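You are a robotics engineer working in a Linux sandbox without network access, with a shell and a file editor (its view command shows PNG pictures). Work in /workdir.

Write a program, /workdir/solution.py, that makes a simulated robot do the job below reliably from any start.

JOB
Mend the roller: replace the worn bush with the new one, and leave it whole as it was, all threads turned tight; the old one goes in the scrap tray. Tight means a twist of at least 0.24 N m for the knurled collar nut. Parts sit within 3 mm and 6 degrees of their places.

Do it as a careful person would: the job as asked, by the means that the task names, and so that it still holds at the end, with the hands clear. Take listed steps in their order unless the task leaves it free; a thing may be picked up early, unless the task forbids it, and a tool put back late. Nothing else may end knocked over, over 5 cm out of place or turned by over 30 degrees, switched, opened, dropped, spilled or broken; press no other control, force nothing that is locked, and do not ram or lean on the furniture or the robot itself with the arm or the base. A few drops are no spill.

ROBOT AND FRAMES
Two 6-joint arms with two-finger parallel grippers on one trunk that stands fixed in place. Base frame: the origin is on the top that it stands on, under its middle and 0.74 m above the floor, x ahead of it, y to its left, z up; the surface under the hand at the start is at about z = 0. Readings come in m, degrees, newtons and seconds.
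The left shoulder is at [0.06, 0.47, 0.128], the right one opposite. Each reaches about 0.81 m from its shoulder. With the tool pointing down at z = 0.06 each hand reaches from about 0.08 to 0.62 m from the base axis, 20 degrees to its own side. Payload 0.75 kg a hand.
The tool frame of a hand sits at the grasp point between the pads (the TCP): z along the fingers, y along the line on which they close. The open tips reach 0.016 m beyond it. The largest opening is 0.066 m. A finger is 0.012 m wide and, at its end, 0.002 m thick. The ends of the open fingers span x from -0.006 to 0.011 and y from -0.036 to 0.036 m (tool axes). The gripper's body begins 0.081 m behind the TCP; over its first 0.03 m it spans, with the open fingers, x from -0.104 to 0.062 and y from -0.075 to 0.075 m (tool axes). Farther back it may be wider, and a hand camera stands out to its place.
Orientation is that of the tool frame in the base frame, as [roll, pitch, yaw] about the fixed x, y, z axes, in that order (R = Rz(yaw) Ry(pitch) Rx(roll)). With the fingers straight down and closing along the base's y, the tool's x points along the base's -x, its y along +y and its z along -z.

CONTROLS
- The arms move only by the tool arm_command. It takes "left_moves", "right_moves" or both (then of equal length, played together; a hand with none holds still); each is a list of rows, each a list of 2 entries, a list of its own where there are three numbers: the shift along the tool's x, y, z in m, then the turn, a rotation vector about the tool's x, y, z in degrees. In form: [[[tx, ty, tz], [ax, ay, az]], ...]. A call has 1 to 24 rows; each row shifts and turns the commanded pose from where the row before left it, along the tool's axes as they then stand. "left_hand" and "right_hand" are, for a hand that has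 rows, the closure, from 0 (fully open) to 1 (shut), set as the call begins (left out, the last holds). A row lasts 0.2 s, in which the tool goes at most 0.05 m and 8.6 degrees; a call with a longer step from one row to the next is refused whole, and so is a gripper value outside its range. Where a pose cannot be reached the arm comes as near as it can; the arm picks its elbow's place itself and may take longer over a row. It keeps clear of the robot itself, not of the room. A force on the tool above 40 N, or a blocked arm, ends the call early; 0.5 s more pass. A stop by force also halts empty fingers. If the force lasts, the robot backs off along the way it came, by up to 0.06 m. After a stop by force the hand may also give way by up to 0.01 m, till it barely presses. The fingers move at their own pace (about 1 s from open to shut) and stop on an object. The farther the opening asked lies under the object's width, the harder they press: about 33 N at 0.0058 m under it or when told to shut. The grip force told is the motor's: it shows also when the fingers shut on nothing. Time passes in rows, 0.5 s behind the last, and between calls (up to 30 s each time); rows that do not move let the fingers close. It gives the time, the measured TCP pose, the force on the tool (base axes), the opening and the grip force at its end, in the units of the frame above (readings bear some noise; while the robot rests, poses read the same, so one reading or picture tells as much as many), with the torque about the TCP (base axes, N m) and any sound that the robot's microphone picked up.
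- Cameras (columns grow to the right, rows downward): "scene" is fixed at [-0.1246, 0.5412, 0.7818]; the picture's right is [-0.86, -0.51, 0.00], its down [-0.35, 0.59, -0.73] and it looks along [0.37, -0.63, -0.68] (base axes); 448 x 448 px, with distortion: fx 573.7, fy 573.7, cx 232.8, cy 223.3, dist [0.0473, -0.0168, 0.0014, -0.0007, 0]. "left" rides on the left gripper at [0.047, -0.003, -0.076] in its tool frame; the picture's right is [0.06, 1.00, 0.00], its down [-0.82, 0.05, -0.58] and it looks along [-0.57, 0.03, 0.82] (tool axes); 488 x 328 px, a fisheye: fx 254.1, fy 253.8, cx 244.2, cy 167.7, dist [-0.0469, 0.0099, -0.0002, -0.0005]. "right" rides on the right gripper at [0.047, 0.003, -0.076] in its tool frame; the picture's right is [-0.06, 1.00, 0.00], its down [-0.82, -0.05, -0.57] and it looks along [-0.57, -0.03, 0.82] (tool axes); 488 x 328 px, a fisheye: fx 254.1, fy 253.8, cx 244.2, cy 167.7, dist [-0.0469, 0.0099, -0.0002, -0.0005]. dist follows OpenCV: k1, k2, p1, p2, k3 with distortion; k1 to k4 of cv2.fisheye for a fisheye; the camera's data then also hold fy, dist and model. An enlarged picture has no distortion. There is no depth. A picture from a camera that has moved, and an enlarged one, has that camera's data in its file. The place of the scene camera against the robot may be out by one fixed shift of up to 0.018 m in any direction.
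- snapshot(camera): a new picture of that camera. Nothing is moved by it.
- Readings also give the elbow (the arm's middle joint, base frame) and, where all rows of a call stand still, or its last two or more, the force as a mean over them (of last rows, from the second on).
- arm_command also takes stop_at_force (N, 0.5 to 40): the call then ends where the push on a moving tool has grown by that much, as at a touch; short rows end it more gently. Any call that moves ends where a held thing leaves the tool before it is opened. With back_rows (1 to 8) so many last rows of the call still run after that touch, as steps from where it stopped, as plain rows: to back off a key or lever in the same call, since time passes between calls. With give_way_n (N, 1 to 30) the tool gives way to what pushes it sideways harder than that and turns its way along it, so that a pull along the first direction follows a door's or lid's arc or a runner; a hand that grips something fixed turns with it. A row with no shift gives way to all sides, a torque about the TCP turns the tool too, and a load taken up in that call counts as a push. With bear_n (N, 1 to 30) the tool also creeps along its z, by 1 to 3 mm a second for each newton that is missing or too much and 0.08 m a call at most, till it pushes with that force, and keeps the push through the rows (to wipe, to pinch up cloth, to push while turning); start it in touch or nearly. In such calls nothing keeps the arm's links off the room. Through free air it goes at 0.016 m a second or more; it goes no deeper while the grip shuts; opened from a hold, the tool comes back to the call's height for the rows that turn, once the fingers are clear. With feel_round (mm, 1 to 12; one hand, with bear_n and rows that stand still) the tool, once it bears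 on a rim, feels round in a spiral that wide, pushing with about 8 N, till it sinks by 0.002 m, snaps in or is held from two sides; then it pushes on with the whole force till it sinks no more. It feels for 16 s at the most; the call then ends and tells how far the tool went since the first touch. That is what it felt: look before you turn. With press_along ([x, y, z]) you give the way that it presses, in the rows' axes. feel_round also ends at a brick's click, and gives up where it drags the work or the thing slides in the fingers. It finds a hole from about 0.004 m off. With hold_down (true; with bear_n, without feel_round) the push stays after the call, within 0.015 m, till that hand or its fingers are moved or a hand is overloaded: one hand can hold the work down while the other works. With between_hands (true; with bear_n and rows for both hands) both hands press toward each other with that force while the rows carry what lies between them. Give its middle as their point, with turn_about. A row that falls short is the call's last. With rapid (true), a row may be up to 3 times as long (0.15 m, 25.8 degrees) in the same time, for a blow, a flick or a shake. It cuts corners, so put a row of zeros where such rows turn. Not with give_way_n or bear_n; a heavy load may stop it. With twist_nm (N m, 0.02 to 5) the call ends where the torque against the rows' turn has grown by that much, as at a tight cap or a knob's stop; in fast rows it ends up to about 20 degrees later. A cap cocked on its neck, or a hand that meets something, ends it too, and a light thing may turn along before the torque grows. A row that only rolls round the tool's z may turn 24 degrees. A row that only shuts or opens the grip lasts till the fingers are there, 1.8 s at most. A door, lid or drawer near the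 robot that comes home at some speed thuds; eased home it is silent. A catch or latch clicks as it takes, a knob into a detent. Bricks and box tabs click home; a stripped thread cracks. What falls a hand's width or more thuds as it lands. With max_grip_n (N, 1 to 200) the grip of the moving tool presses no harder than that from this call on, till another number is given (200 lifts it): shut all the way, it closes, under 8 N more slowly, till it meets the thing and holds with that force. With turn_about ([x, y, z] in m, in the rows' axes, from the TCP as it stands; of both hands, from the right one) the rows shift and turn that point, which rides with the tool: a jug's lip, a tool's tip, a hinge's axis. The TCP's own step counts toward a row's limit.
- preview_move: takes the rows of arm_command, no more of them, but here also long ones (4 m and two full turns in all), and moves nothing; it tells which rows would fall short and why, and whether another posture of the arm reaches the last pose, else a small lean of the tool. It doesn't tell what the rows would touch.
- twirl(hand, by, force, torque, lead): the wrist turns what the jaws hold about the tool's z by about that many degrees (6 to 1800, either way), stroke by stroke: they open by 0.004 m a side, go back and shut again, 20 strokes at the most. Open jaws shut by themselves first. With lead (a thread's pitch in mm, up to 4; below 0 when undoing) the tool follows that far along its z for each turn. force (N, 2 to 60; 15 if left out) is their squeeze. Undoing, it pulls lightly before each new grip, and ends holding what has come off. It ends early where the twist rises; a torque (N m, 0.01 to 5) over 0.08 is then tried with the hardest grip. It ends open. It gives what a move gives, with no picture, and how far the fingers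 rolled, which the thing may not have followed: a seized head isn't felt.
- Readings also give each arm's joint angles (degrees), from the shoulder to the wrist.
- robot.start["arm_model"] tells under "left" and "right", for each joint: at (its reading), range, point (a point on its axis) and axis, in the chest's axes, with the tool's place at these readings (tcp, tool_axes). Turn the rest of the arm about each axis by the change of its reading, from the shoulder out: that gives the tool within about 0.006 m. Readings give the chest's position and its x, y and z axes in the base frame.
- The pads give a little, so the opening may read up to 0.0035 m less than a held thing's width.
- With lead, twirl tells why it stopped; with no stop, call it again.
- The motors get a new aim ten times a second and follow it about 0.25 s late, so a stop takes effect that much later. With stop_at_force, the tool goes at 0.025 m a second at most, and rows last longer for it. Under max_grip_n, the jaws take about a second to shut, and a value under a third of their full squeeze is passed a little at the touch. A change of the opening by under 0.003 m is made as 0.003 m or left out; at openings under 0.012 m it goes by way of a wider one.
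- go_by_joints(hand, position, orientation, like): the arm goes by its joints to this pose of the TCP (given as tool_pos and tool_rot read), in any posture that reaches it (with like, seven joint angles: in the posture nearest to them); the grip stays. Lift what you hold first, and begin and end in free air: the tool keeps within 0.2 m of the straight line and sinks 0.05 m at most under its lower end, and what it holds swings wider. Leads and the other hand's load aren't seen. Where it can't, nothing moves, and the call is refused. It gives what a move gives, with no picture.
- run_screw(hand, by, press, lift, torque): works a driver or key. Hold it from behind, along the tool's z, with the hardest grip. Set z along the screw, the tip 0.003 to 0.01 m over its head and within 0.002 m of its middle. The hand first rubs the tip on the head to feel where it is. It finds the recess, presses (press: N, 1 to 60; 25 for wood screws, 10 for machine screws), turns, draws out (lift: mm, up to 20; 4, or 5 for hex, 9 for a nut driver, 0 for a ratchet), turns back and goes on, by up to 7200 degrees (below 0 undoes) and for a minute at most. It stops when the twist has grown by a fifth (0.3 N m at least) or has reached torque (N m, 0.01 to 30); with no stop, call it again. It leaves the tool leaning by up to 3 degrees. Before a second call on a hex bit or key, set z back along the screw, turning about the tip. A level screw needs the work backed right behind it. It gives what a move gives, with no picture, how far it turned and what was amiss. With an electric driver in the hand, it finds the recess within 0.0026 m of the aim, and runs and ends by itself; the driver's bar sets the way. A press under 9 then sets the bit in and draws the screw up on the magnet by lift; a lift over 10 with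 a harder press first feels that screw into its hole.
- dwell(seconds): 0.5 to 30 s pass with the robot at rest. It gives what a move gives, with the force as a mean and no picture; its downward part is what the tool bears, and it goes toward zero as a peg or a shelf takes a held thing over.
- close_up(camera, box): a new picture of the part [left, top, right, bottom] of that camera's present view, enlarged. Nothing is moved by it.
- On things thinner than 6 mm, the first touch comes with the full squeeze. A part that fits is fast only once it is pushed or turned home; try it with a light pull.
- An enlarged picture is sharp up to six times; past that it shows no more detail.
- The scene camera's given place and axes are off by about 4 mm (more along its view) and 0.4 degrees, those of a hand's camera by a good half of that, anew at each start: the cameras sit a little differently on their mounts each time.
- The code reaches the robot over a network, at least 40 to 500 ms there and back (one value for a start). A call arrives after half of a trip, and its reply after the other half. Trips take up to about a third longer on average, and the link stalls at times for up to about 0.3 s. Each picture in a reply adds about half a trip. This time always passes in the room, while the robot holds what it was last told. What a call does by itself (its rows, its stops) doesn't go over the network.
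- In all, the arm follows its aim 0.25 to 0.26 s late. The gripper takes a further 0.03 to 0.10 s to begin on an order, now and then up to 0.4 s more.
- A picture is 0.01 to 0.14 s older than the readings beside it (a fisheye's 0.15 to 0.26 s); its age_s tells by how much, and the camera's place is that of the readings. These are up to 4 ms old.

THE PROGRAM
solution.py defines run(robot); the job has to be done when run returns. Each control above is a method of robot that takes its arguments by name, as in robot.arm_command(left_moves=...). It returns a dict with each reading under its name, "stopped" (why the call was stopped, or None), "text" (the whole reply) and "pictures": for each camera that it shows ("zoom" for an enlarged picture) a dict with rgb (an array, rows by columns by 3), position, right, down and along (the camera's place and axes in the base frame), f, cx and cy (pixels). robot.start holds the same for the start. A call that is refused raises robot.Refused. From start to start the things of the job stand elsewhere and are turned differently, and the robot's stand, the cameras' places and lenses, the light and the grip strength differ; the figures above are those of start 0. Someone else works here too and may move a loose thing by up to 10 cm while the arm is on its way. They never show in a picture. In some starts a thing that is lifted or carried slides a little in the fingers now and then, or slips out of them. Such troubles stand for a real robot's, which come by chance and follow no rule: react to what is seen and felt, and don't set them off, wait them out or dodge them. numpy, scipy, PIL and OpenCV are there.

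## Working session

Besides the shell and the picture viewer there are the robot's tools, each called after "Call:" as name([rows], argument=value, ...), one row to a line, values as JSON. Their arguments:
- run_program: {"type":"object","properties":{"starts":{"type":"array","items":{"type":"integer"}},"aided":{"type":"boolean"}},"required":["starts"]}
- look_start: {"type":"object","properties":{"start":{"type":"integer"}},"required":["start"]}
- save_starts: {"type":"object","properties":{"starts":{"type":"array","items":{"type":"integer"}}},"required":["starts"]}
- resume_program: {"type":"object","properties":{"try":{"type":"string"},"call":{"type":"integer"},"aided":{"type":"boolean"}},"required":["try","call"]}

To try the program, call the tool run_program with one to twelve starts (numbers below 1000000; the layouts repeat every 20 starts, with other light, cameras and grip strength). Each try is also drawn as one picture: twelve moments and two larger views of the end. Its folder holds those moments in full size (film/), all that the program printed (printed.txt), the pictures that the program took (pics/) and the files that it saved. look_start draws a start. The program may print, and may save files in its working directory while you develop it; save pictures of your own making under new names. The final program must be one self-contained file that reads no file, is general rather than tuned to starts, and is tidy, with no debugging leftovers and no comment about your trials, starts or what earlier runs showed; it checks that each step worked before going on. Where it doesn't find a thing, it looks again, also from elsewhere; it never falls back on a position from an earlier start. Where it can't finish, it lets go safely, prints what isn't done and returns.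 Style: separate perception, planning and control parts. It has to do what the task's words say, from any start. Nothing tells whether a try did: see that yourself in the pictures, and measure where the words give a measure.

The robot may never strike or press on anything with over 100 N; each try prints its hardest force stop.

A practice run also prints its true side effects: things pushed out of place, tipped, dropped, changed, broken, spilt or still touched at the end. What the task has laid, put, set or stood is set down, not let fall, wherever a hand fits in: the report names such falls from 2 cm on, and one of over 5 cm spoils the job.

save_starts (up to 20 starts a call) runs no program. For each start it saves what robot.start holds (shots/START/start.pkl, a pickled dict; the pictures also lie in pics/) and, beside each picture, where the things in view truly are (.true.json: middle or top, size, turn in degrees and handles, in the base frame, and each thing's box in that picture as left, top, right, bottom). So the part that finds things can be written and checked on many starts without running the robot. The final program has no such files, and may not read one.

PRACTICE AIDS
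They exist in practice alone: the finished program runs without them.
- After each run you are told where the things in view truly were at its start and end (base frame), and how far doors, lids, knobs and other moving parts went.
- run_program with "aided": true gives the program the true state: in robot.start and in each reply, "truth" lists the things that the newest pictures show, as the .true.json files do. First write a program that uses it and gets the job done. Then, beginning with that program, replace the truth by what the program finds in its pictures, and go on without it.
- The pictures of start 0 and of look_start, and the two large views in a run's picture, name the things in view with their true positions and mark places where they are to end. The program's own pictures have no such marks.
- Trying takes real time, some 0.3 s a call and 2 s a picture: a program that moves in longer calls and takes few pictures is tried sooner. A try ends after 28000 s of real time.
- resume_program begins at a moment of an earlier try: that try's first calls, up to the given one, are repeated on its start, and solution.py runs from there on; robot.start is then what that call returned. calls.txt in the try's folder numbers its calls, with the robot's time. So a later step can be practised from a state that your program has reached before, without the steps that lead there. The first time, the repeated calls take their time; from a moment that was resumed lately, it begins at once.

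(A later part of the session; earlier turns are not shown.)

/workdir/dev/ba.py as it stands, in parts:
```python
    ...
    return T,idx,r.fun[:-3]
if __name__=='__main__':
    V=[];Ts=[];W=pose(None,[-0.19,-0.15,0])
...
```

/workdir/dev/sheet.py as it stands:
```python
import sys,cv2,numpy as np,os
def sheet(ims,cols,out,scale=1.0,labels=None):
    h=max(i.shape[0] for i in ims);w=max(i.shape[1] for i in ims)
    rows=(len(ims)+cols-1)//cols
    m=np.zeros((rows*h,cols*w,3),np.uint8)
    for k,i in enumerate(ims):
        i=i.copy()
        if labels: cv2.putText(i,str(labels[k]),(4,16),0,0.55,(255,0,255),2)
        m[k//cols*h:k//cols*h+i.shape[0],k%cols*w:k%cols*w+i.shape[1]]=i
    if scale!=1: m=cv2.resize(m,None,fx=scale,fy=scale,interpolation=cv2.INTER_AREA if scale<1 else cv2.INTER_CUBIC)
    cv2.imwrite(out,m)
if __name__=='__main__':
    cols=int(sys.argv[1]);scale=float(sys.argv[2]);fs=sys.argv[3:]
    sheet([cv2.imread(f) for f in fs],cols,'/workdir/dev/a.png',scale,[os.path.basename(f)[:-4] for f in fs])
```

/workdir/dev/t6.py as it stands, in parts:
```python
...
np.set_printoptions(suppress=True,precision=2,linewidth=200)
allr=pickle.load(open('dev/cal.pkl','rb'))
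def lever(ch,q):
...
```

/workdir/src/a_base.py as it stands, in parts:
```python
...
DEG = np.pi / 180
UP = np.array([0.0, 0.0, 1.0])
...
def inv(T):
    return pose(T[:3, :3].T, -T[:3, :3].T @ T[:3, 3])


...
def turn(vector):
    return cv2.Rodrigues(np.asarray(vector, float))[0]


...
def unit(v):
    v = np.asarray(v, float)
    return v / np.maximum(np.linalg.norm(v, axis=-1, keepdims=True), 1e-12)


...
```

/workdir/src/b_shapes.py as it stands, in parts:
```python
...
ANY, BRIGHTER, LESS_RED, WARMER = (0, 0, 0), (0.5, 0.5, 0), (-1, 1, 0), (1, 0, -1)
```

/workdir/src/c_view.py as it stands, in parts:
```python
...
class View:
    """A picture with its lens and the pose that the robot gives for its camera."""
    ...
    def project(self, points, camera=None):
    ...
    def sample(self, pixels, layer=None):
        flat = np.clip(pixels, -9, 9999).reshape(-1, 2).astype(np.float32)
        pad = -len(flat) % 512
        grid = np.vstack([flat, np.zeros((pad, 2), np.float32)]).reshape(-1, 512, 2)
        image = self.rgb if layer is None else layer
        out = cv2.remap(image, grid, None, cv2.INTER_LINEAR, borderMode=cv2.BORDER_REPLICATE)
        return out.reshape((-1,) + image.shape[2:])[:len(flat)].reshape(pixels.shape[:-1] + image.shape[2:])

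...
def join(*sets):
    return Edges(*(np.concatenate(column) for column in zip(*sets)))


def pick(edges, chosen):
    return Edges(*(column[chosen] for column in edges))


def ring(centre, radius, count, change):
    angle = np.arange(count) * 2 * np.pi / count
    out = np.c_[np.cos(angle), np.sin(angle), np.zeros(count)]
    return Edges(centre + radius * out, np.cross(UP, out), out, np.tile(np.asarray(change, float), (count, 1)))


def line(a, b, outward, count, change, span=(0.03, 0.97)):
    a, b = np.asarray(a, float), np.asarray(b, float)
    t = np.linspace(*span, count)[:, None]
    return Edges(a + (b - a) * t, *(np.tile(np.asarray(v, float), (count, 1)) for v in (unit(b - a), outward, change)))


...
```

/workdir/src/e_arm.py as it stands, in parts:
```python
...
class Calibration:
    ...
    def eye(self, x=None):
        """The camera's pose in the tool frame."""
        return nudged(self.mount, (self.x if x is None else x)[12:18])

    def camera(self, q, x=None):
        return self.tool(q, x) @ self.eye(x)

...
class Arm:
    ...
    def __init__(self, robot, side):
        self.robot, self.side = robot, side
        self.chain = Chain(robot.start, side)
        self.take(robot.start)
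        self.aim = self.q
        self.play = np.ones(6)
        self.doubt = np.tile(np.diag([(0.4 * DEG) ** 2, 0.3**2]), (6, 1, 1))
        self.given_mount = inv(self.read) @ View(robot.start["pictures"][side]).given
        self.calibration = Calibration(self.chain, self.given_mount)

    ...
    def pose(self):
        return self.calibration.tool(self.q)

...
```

Call:
run_program(starts=[0], aided=true)

```text
start 0: the program ran to its end; ended at 467 s after 288 calls; force stops 0; side effects: none; picture: runs/013_start0/film.png
truly, at the start (base frame, m): new bush middle [0.161, 0.047, 0.022], turned -64.0 degrees; steel sleeve middle [0.29, 0.15, 0.058], turned -90.0 degrees; thrust collar middle [0.29, 0.15, 0.084], turned -90.0 degrees; knurled collar nut middle [0.29, 0.15, 0.097], turned -90.0 degrees; grease nipple cap middle [0.29, 0.15, 0.113], turned -90.0 degrees; scrap tray top [0.31, -0.2, 0.004], turned -93.0 degrees; scrap tray middle [0.31, -0.2, 0.018], turned -93.0 degrees; roller leaflet middle [0.515, 0.05, 0.133], turned -90.0 degrees
truly, at the end (base frame, m): new bush middle [0.161, 0.047, 0.022], turned -64.0 degrees; steel sleeve middle [0.04, 0.249, 0.02], turned -90.0 degrees; thrust collar middle [0.126, 0.13, 0.005], turned -90.0 degrees; knurled collar nut middle [0.131, 0.217, 0.008], turned -69.0 degrees; grease nipple cap middle [0.128, 0.309, 0.008], turned -90.0 degrees; worn bush middle [0.04, 0.16, 0.022], turned -94.0 degrees; scrap tray top [0.31, -0.2, 0.004], turned -93.0 degrees; scrap tray middle [0.31, -0.2, 0.018], turned -93.0 degrees
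0.1 0.7 6.5] [  1.4  -0.9 -15.1] [([0.098, 0.114], -91.0)]
9 z [117.52 117.7  118.99] 0.0353 0.0353 [ 1.5 -2.3  0.2] [-0.2  0.3 -2.1] [([0.1, 0.116], 149.0)]
10 z [120.55 120.68 123.75] 0.0353 0.0353 [1.  0.4 0.6] [-0.4 -0.4 -1.9] [([0.102, 0.118], 29.0)]
nut undone fix [-0.6  0.9 -0.2] 0.83 90 open 0.0353 at [ -0.4  -0.  123.8]
nut lifted fix [-0.3  0.1  0.1] 0.84 109 open 0.0353 at [ -0.2  -0.3 169.1]
nut over fix [-0.  0.  0.] 0.82 9 open 0.035 at [-160.7   70.2   49.6]
nut down fix [-0.7 -0.5 -0.7] 0.81 29 open 0.0653 at [-160.3   67.3   19.8]
nut left fix [-0.  -0.1  0.3] 0.76 63 open 0.0653 at [-162.1   71.8   71.5]
collar above fix [0.2 0.  0. ] 0.82 119 open 0.0653 at [  3.8  -0.3 139.4]
collar around fix [0.2 0.2 0.1] 0.77 82 open 0.0653 at [ 3.6 -0.5 96.2]
collar gripped fix [-0. -0.  0.] 0.84 81 open 0.0413 at [ 3.7 -0.5 96.3]
collar lifted fix [ 0.1 -0.   0.4] 0.86 107 open 0.0413 at [  3.7  -0.7 188.5]
collar over fix [-0.7 -0.1 -0.2] 0.82 46 open 0.0413 at [-160.6  -21.2   48.8]
collar down fix [-0.3 -0.3 -0.2] 0.91 49 open 0.066 at [-160.   -20.6   16.8]
collar left fix [-0.1  0.1  0.1] 0.82 76 open 0.066 at [-159.6  -19.9   65.9]
sleeve above fix [ 0.3 -0.   0.1] 0.8 122 open 0.066 at [  0.5   0.1 140.2]
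sleeve around fix [0.2 0.1 0.1] 0.67 37 open 0.066 at [-0.  -0.8 68. ]
sleeve gripped fix [ 0.1 -0.   0. ] 0.8 40 open 0.0488 at [-0.1 -0.6 68.1]
sleeve lifted fix [0.2 0.1 0.2] 0.88 107 open 0.0488 at [ -1.4  -0.1 184. ]
sleeve over fix [-0.6  0.3 -0.3] 0.91 64 open 0.0488 at [-250.4  100.5   59.3]
sleeve down fix [-0.2  0.1 -0.4] 0.96 50 open 0.0657 at [-250.8   98.5   29.5]
sleeve left fix [-0.5 -0.1 -0. ] 0.85 88 open 0.0657 at [-251.9   98.    82.4]
bush above fix [ 0.2 -0.   0.2] 0.82 126 open 0.0657 at [ -0.3   0.9 139.6]
bush around fix [0.1 0.  0.1] 0.78 52 open 0.0657 at [ 0.   0.4 67.7]
bush gripped fix [-0.  -0.1 -0. ] 0.89 40 open 0.0274 at [ 0.9  0.5 68. ]
bush lifted fix [ 0.6 -0.1  0.3] 0.83 114 open 0.0274 at [  2.2   1.4 190.6]
bush over fix [-0.  0.  0.] 0.68 21 open 0.0274 at [-250.8    9.1   64.2]
bush down fix [-0.5 -0.4 -0.3] 0.98 60 open 0.066 at [-250.3   10.3   33.5]
bush left fix [-0.1  0.1  0. ] 0.82 98 open 0.066 at [-249.9   10.2   84.7]
pin fix [ 0.3 -0.2  0.3] 0.78 120 open 0.066 at [ -0.2  -0.3 140.3]
pin fix [ 0.4  0.1 -0. ] 0.79 142 open 0.066 at [-39.3  -0.3 119.6]
pin fix [ 0.1 -0.  -0.1] 0.76 120 open 0.066 at [-70.6  -0.2  89.8]
parked fix [-0.2 -0.2  0. ] 0.75 135 open 0.066 at [-199.4   51.2  191.1]
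```

```bash
cd /workdir && grep " z \[" runs/013_start0/printed.txt; ls runs/013_start0/pics/*zoom.png | xargs python3 dev/sheet.py 5 0.68
```

```text
0 z [109.95 110.71 110.69] 0.0353 0.0353 [-1.7  2.   2.9] [  1.4  -2.6 -10.3] [([0.09, 0.106], 150.0)]
1 z [110.96 111.94 112.03] 0.0353 0.0353 [-1.3  1.2  1.9] [  0.3   0.3 -13.3] [([0.091, 0.107], 30.0)]
2 z [111.5  112.26 112.33] 0.0353 0.0353 [-1.5  0.3  2.2] [  0.2  -2.1 -16.4] [([0.092, 0.108], -90.0)]
3 z [112.52 113.46 113.55] 0.0353 0.0353 [-2.3  4.6  0.1] [  0.    1.  -11.4] [([0.093, 0.109], 149.0)]
4 z [113.83 114.83 114.83] 0.0353 0.0353 [ 1.8 -4.3  0.7] [ 3.2 -6.9 -4.5] [([0.094, 0.11], 29.0)]
5 z [114.93 115.61 115.53] 0.0353 0.0353 [ 0.4 -0.1  4.5] [ 3.5 -5.7 -8.7] [([0.095, 0.111], -91.0)]
6 z [116.23 116.89 116.99] 0.0353 0.0353 [0.2 2.5 1.2] [  3.8  -5.  -12.7] [([0.096, 0.112], 149.0)]
7 z [117.66 118.3  118.3 ] 0.0353 0.0353 [-0.3  1.9  3.3] [  7.2  -6.1 -11.4] [([0.097, 0.113], 29.0)]
8 z [118.93 119.79 119.79] 0.0353 0.0353 [0.1 0.7 6.5] [  1.4  -0.9 -15.1] [([0.098, 0.114], -91.0)]
9 z [117.52 117.7  118.99] 0.0353 0.0353 [ 1.5 -2.3  0.2] [-0.2  0.3 -2.1] [([0.1, 0.116], 149.0)]
10 z [120.55 120.68 123.75] 0.0353 0.0353 [1.  0.4 0.6] [-0.4 -0.4 -1.9] [([0.102, 0.118], 29.0)]
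```

View /workdir/dev/a.png

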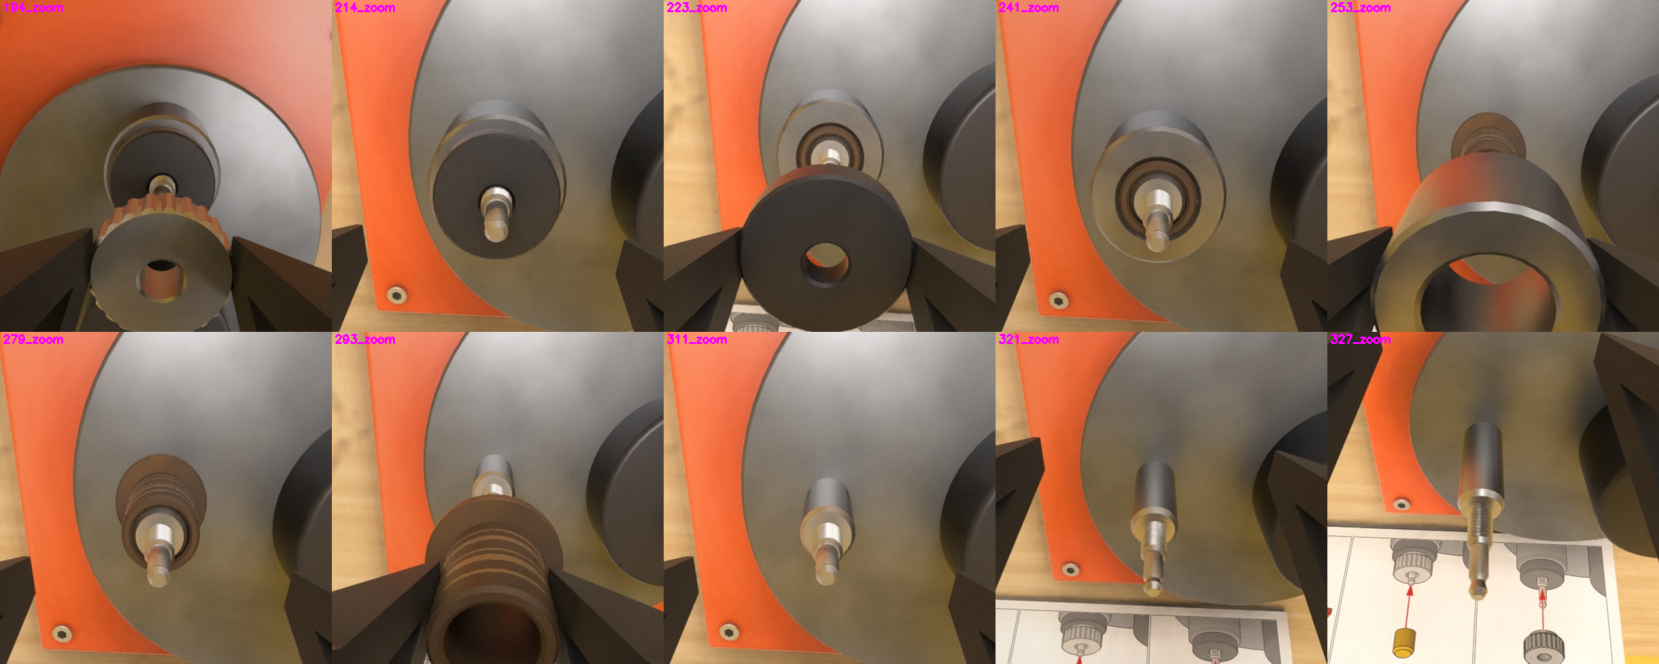

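```bash
cd /workdir && cat > dev/lib.py <<'E'
import sys,time,json,pickle,glob;sys.path.insert(0,'/workdir/dev')
exec(''.join(open(f).read() for f in sorted(glob.glob('/workdir/src/[a-e]_*.py'))))
from sheet import sheet
np.set_printoptions(suppress=True,precision=2,linewidth=200)
def view_of(l):
    v=View(l['pic']);v.camera=l['camera'];return v
def bgr(v,s=1): return cv2.resize(np.ascontiguousarray(v.rgb[...,::-1]).astype(np.uint8),None,fx=s,fy=s,interpolation=cv2.INTER_CUBIC)
def dots(im,px,s=1,c=(255,0,255),r=1):
    for p in px.reshape(-1,2):
        if np.abs(p).max()<5000: cv2.circle(im,tuple(np.round(((p+.5)*s-.5)*8).astype(int).tolist()),int(r*8),c,-1,cv2.LINE_AA,3)
def rectify(v,origin,u,w,ru,rw,res=0.0001):
    a,b=np.meshgrid(np.arange(*ru,res),np.arange(rw[1],rw[0],-res))
    P=np.asarray(origin)+a[...,None]*np.asarray(u)+b[...,None]*np.asarray(w)
    return np.ascontiguousarray(v.sample(v.project(P))[...,::-1]).astype(np.uint8)
E
cat > dev/t8.py <<'E'
exec(open('dev/lib.py').read())
LOG=pickle.load(open('runs/013_start0/log.pkl','rb'))
for i,l in enumerate(LOG): print(i,l['tag'],end='; ')
ims=[]
pin=LOG[0]['roller'][:3,3]
for i in [k for k,l in enumerate(LOG) if l['tag']=='pin zoom'][1:]:
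    v=view_of(LOG[i]);im=rectify(v,pin,[0,1,0],[0,0,1],(-.016,.016),(0.02,.125))
    for z in range(20,125,5):
        y=int((.125-z/1000)/1e-4);cv2.line(im,(0,y),(30,y),(255,0,255),1);cv2.putText(im,str(z),(2,y-2),0,.4,(255,0,255))
    for x in range(-15,16,5): cv2.line(im,(160+x*10,0),(160+x*10,20),(255,0,255),1)
    ims.append(im)
    print(v.camera[:3,3]-pin)
sheet(ims,2,'dev/a.png')
E
python3 dev/t8.py
```

```text
0 a; 1 b; 2 c; 3 d; 4 e; 5 cap gripped; 6 cap lifted; 7 cap over; 8 cap down; 9 cap left; 10 nut above; 11 nut around; 12 nut undone; 13 nut lifted; 14 nut lifted zoom; 15 nut over; 16 nut down; 17 nut left; 18 collar above; 19 collar above zoom; 20 collar around; 21 collar gripped; 22 collar lifted; 23 collar lifted zoom; 24 collar over; 25 collar down; 26 collar left; 27 sleeve above; 28 sleeve above zoom; 29 sleeve around; 30 sleeve gripped; 31 sleeve lifted; 32 sleeve lifted zoom; 33 sleeve over; 34 sleeve down; 35 sleeve left; 36 bush above; 37 bush above zoom; 38 bush around; 39 bush gripped; 40 bush lifted; 41 bush lifted zoom; 42 bush over; 43 bush down; 44 bush left; 45 pin; 46 pin zoom; 47 pin; 48 pin zoom; 49 pin; 50 pin zoom; 51 parked; [-0.09 -0.    0.2 ]
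[-0.12 -0.    0.17]
```

View /workdir/dev/a.png

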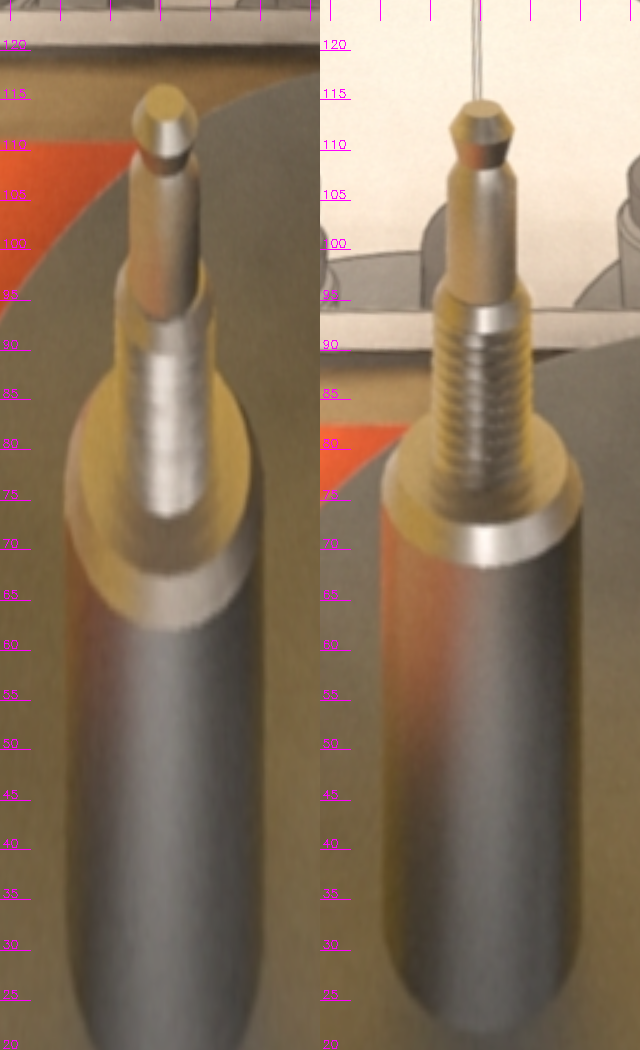

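```bash
cd /workdir && cat > dev/t9.py <<'E'
exec(open('dev/lib.py').read())
LOG=pickle.load(open('runs/013_start0/log.pkl','rb'))
idx=[6,13,22,31,40,7,15,24,33,42,9,17,26,35,44]
ims=[bgr(view_of(LOG[i]))[10:250,124:364] for i in idx]
sheet(ims,5,'dev/a.png',1.4,[LOG[i]['tag'] for i in idx])
E
python3 dev/t9.py; ls runs/013_start0/pics/*scene.png
```

```text
runs/013_start0/pics/000_scene.png
runs/013_start0/pics/331_scene.png
```

View /workdir/dev/a.png

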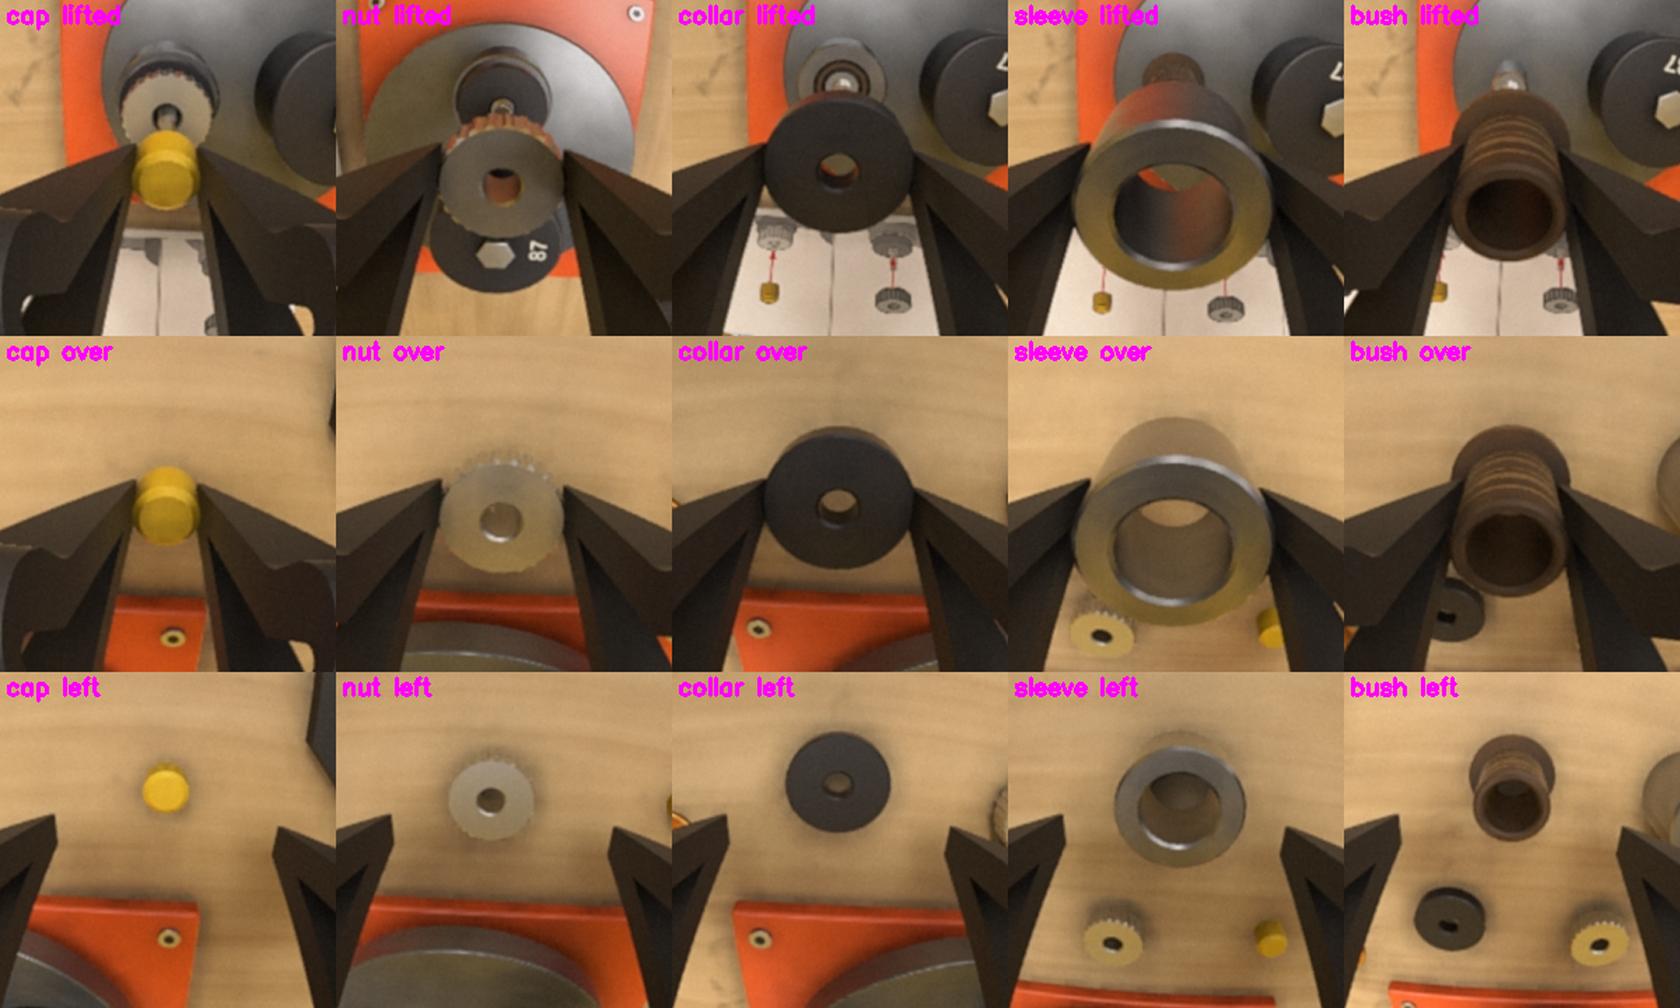

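```bash
cd /workdir && cat > dev/t10.py <<'E'
exec(open('dev/lib.py').read())
ims=[]
for k in range(20):
    th=json.load(open(f'shots/{k}/pics/000_scene.true.json'))['things']
    for c in ('left','right'): th+=json.load(open(f'shots/{k}/pics/000_{c}.true.json'))['things']
    g=lambda n:([t for t in th if t['name']==n and 'centre' in t]+[None])[0]
    im=np.full((330,330,3),230,np.uint8);S=330/1.0
    P=lambda p:(int(165-p[1]*S),int(250-p[0]*S))
    def box(c,sz,yaw,col):
        R=turn(UP*yaw*DEG)[:2,:2];cv2.polylines(im,[np.array([P(np.array(c[:2])+R@(np.array(s)*sz[:2]/2)) for s in ((1,1),(1,-1),(-1,-1),(-1,1))])],True,col,2)
    pin=g('steel sleeve')['centre'];box([pin[0],pin[1]+.055],np.array([.2,.25]),0,(0,120,255));cv2.circle(im,P(pin),4,(0,0,0),-1)
    cv2.circle(im,P([0,0]),int(.055*S),(90,90,90),-1)
    for y in (.47,-.47): cv2.circle(im,P([.06,y]),int(.11*S),(90,90,90),-1);cv2.circle(im,P([.06,y]),int(.57*S),(200,150,150),1)
    for n,col in (('scrap tray',(0,0,200)),('roller leaflet',(150,0,0))):
        t=g(n)
        if t: box(t['centre'],np.array(t['size']),t['yaw'],col)
    b=g('new bush')
    if b: cv2.circle(im,P(b['centre']),int(.02*S),(20,80,150),-1)
    ims.append(im)
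sheet(ims,5,'dev/a.png',1,list(range(20)))
E
python3 dev/t10.py
```

```text
(no output)
```

View /workdir/dev/a.png

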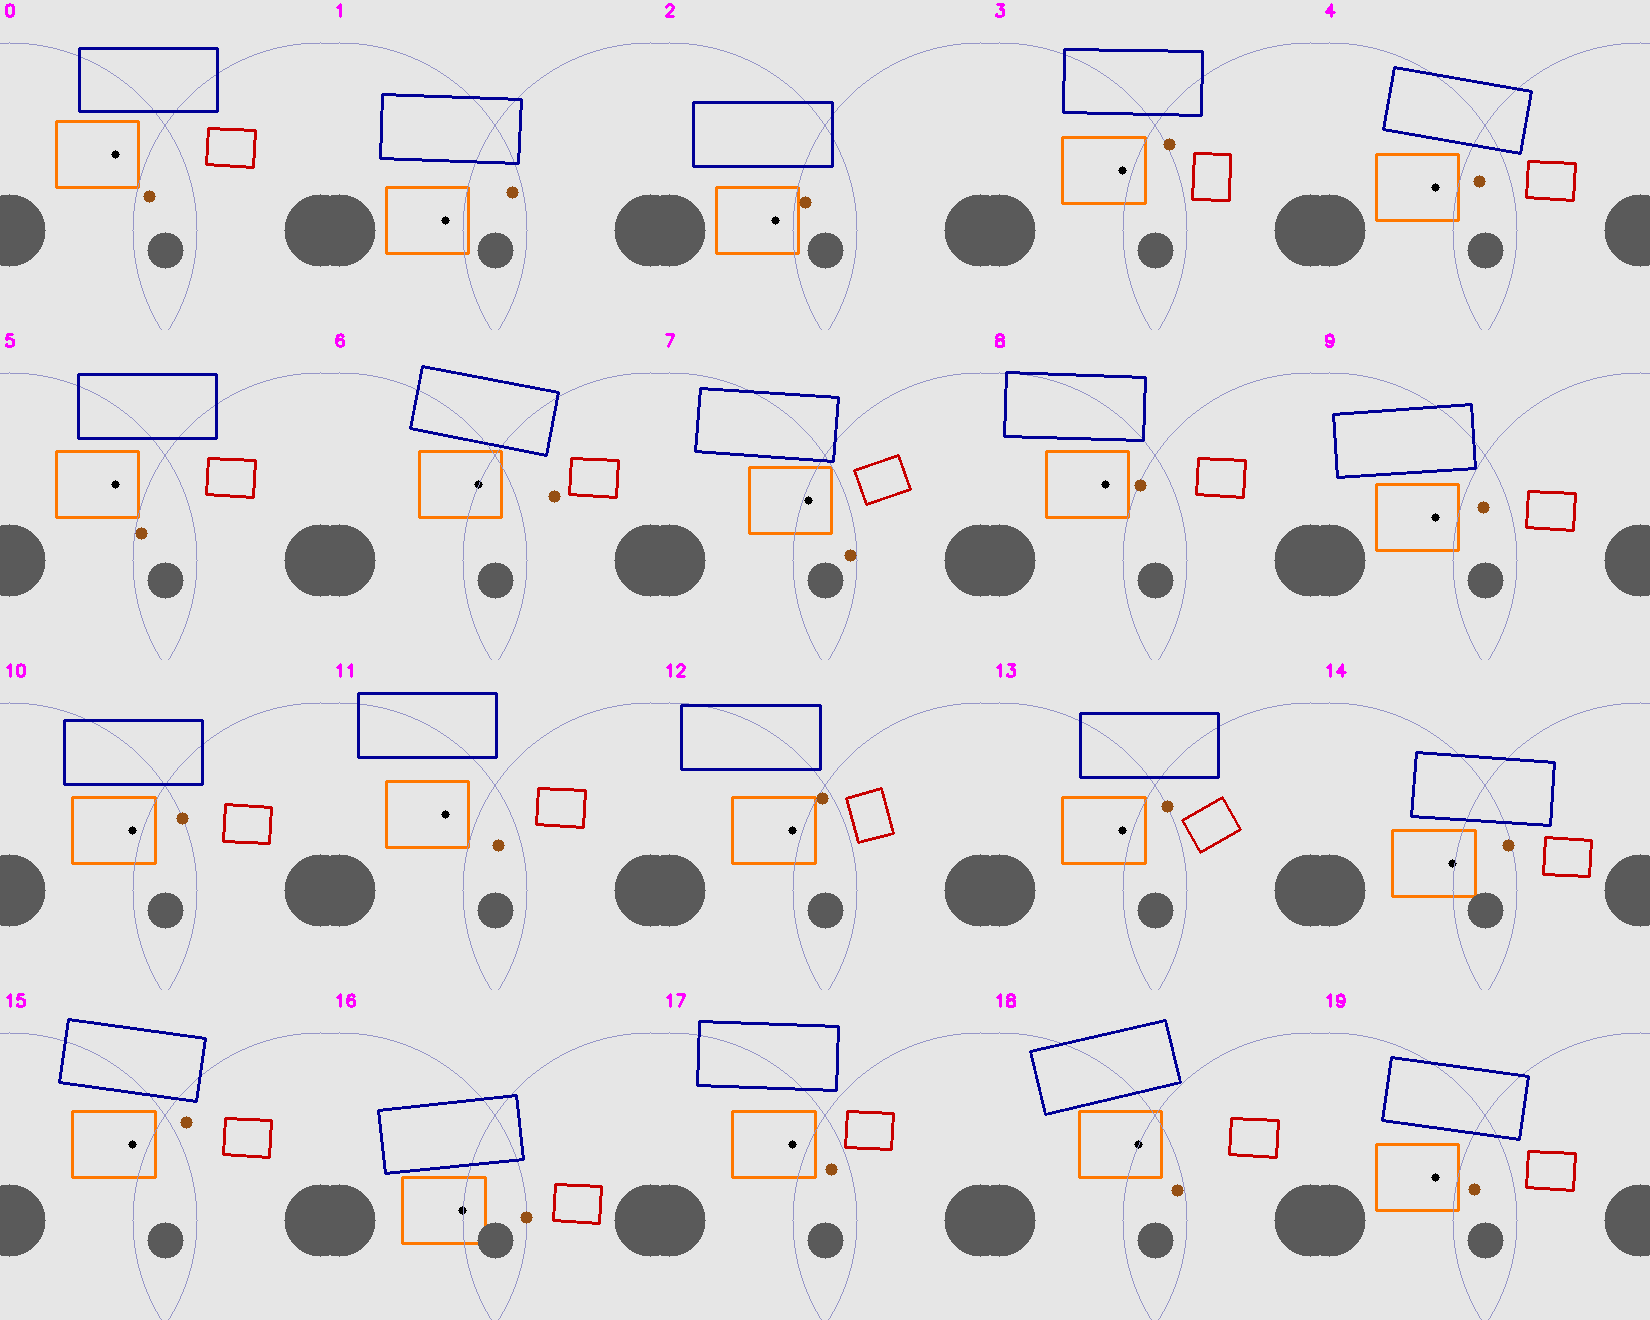

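```bash
cd /workdir && cat > dev/t11.py <<'E'
exec(open('dev/lib.py').read())
ims=[]
def grid(im,ru,rw,res):
    for x in np.arange(ru[0],ru[1],.05):
        c=int((x-ru[0])/res);cv2.line(im,(c,0),(c,9999),(255,0,255) if abs(x)<1e-6 else (255,255,0),1);cv2.putText(im,'%.2f'%x,(c+2,30),0,.35,(255,0,255))
    for z in np.arange(rw[0],rw[1],.05):
        c=int((rw[1]-z)/res);cv2.line(im,(0,c),(9999,c),(255,0,255) if abs(z)<1e-6 else (255,255,0),1);cv2.putText(im,'%.2f'%z,(2,c-2),0,.35,(255,0,255))
    return im
st,log=pickle.load(open('runs/008_start3/log.pkl','rb'))
allr=pickle.load(open('dev/cal.pkl','rb'));s,roller,rec=allr[0]
ru,rw=(-.3,.15),(-.05,.5)
for i in (3,4):
    v=View(log[i]['pic']);v.camera=roller@rec[i][3];print(v.camera[:3,3]);ims.append(grid(rectify(v,[0,0,0],[1,0,0],[0,0,1],ru,rw,.001),ru,rw,.001))
v=View(st['pictures']['scene']);ims.append(grid(rectify(v,[0,0,0],[1,0,0],[0,0,1],ru,rw,.001),ru,rw,.001))
v=View(log[3]['pic']);v.camera=roller@rec[3][3];ims.append(grid(rectify(v,[0,0,0],[1,0,0],[0,1,0],(-.2,.25),(-.25,.3),.001),(-.2,.25),(-.25,.3),.001))
sheet(ims,4,'dev/a.png',0.95)
E
python3 dev/t11.py
```

```text
[0.26 0.14 0.28]
[0.25 0.07 0.28]
```

View /workdir/dev/a.png

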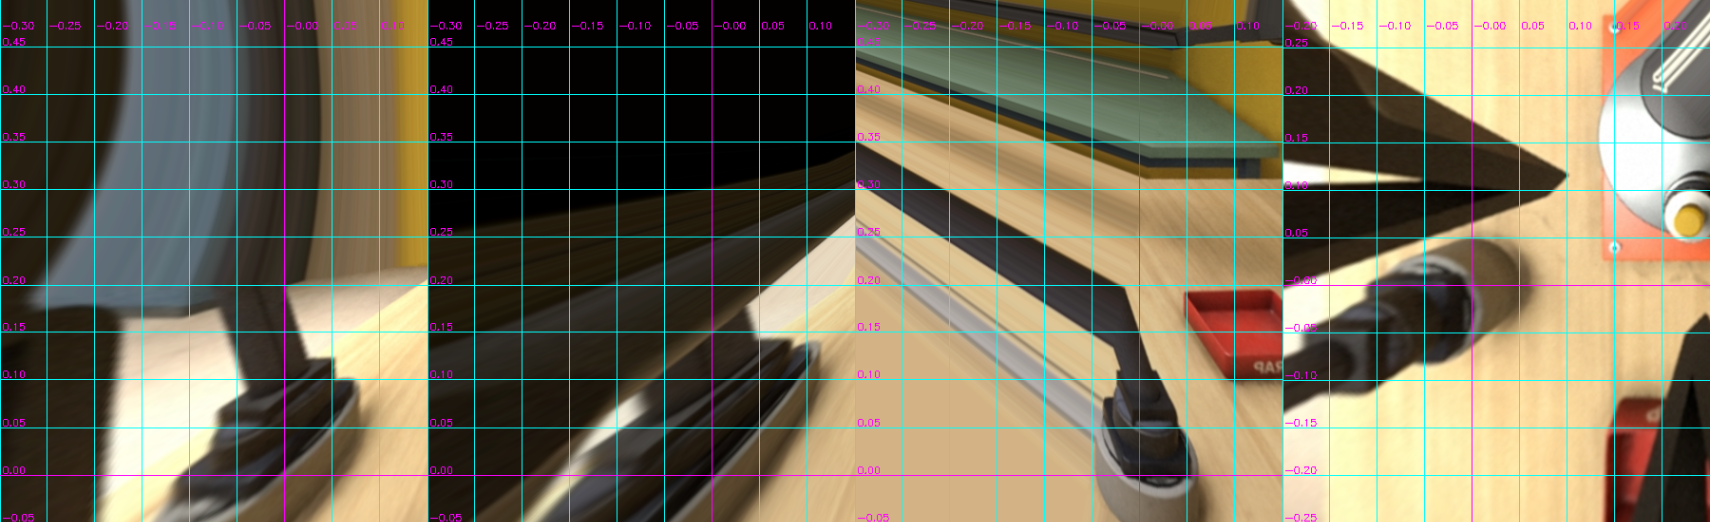

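```bash
cd /workdir && python3 dev/sheet.py 4 0.95 shots/{16,14,2,12}/pics/000_scene.png
```

```text
(no output)
```

View /workdir/dev/a.png

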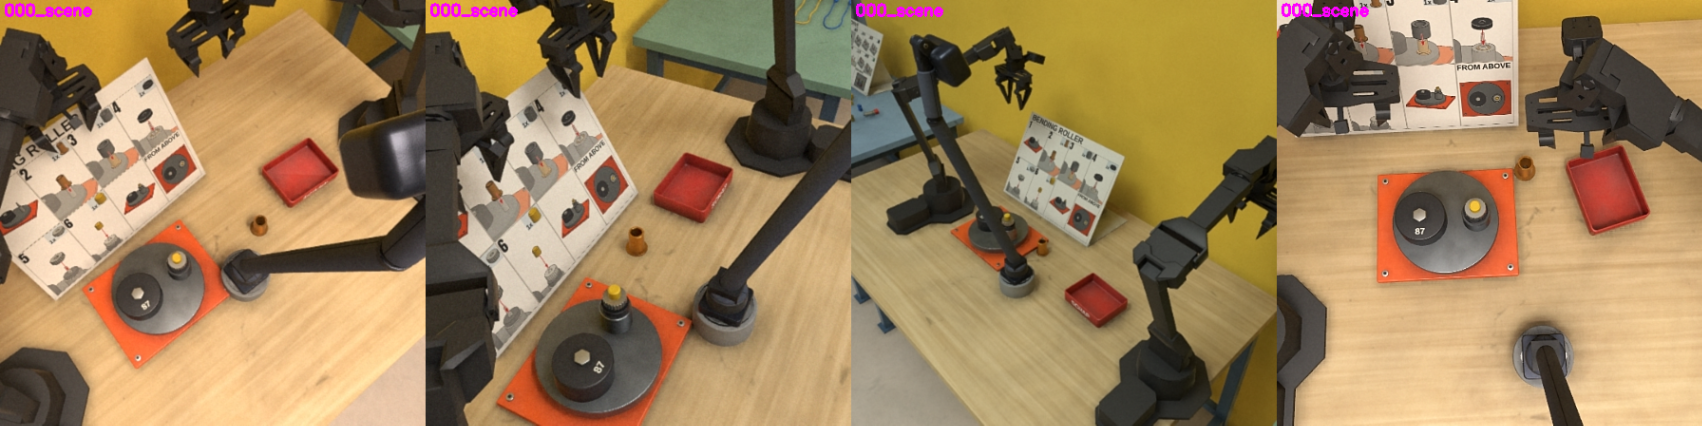

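```bash
cd /workdir && cat > dev/t12.py <<'E'
exec(open('dev/lib.py').read())
LOG=pickle.load(open('runs/013_start0/log.pkl','rb'))
pin=LOG[0]['roller'][:3,3]
class Shape:
    def __init__(self, outer, inner):
        self.outer, self.inner = np.array(outer) / 1000, np.array(inner) / 1000
        self.radius, self.height = self.outer.max(0)
    def contains(self, points, margin=0.0001):
        r, z = np.hypot(points[..., 0], points[..., 1]), points[..., 2]
        return ((z > margin) & (z < self.height - margin) & (r < np.interp(z, *self.outer.T[::-1]) - margin)
                & (r > np.interp(z, *self.inner.T[::-1]) + margin))
    def edges(self, eye):
        sets = [ring([0, 0, z], r, int(2400 * r) + 16, ANY) for r, z in np.vstack([self.outer, self.inner]) if r > 0]
        for (r, low), (next_r, high) in zip(self.outer, self.outer[1:]):
            if r == next_r and np.hypot(*eye[:2]) > r:
                for side in (1, -1):
                    angle = np.arctan2(eye[1], eye[0]) + side * np.arccos(r / np.hypot(*eye[:2]))
                    out = np.array([np.cos(angle), np.sin(angle), 0])
                    sets.append(line(r * out + UP * low, r * out + UP * high, out, int(400 * (high - low)) + 1, ANY, (0.1, 0.9)))
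        edges = join(*sets)
        steps = np.geomspace(0.0003, 0.06, 24)[:, None, None]
        return pick(edges, ~self.contains(edges.points + steps * unit(eye - edges.points)).any(0))
SH=dict(cap=Shape([(9,0),(9,14.5),(7.5,16)],[(0,0),(0,16)]),
nut=Shape([(17.5,0),(17.5,16)],[(6,0),(5.2,.8),(5.2,15.2),(6,16)]),
collar=Shape([(20.2,0),(21,.8),(21,9.2),(20.2,10)],[(6.2,0),(5.3,.9),(5.3,9.1),(6.2,10)]),
sleeve=Shape([(22.5,0),(24,1.5),(24,38.5),(22.5,40)],[(15.3,0),(14.3,1),(14.3,39),(15.3,40)]),
bush=Shape([(20,0),(20,4),(14,4.01),(14,42.5),(12.5,44)],[(11.3,0),(10.3,1),(10.3,43),(11.3,44)]))
Z=dict(cap=.105,nut=.102,collar=.079,sleeve=.038,bush=.034)
if __name__=='__main__':
  ims=[]
  for n,g,z in (('nut',12,14),('collar',21,23),('sleeve',30,32),('bush',39,41)):
    P=pose(p=pin+[0,0,Z[n]]);inh=inv(LOG[g]['tool'])@P;v=view_of(LOG[z]);P2=LOG[z]['tool']@inh
    im=bgr(v,1.7);cam=inv(P2)@v.camera;dots(im,v.project(SH[n].edges(cam[:3,3]).points,cam),1.7,(0,255,0),1);ims.append(im[280:,100:730])
  for n,z in (('collar',19),('sleeve',28),('bush',37)):
    P2=pose(p=pin+[0,0,Z[n]]);v=view_of(LOG[z]);s=2.5
    im=bgr(v,s);cam=inv(P2)@v.camera;dots(im,v.project(SH[n].edges(cam[:3,3]).points,cam),s,(0,255,0),1);ims.append(im[390:980,300:930])
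  sheet(ims,4,'dev/a.png',0.8)
E
python3 dev/t12.py
```

```text
(no output)
```

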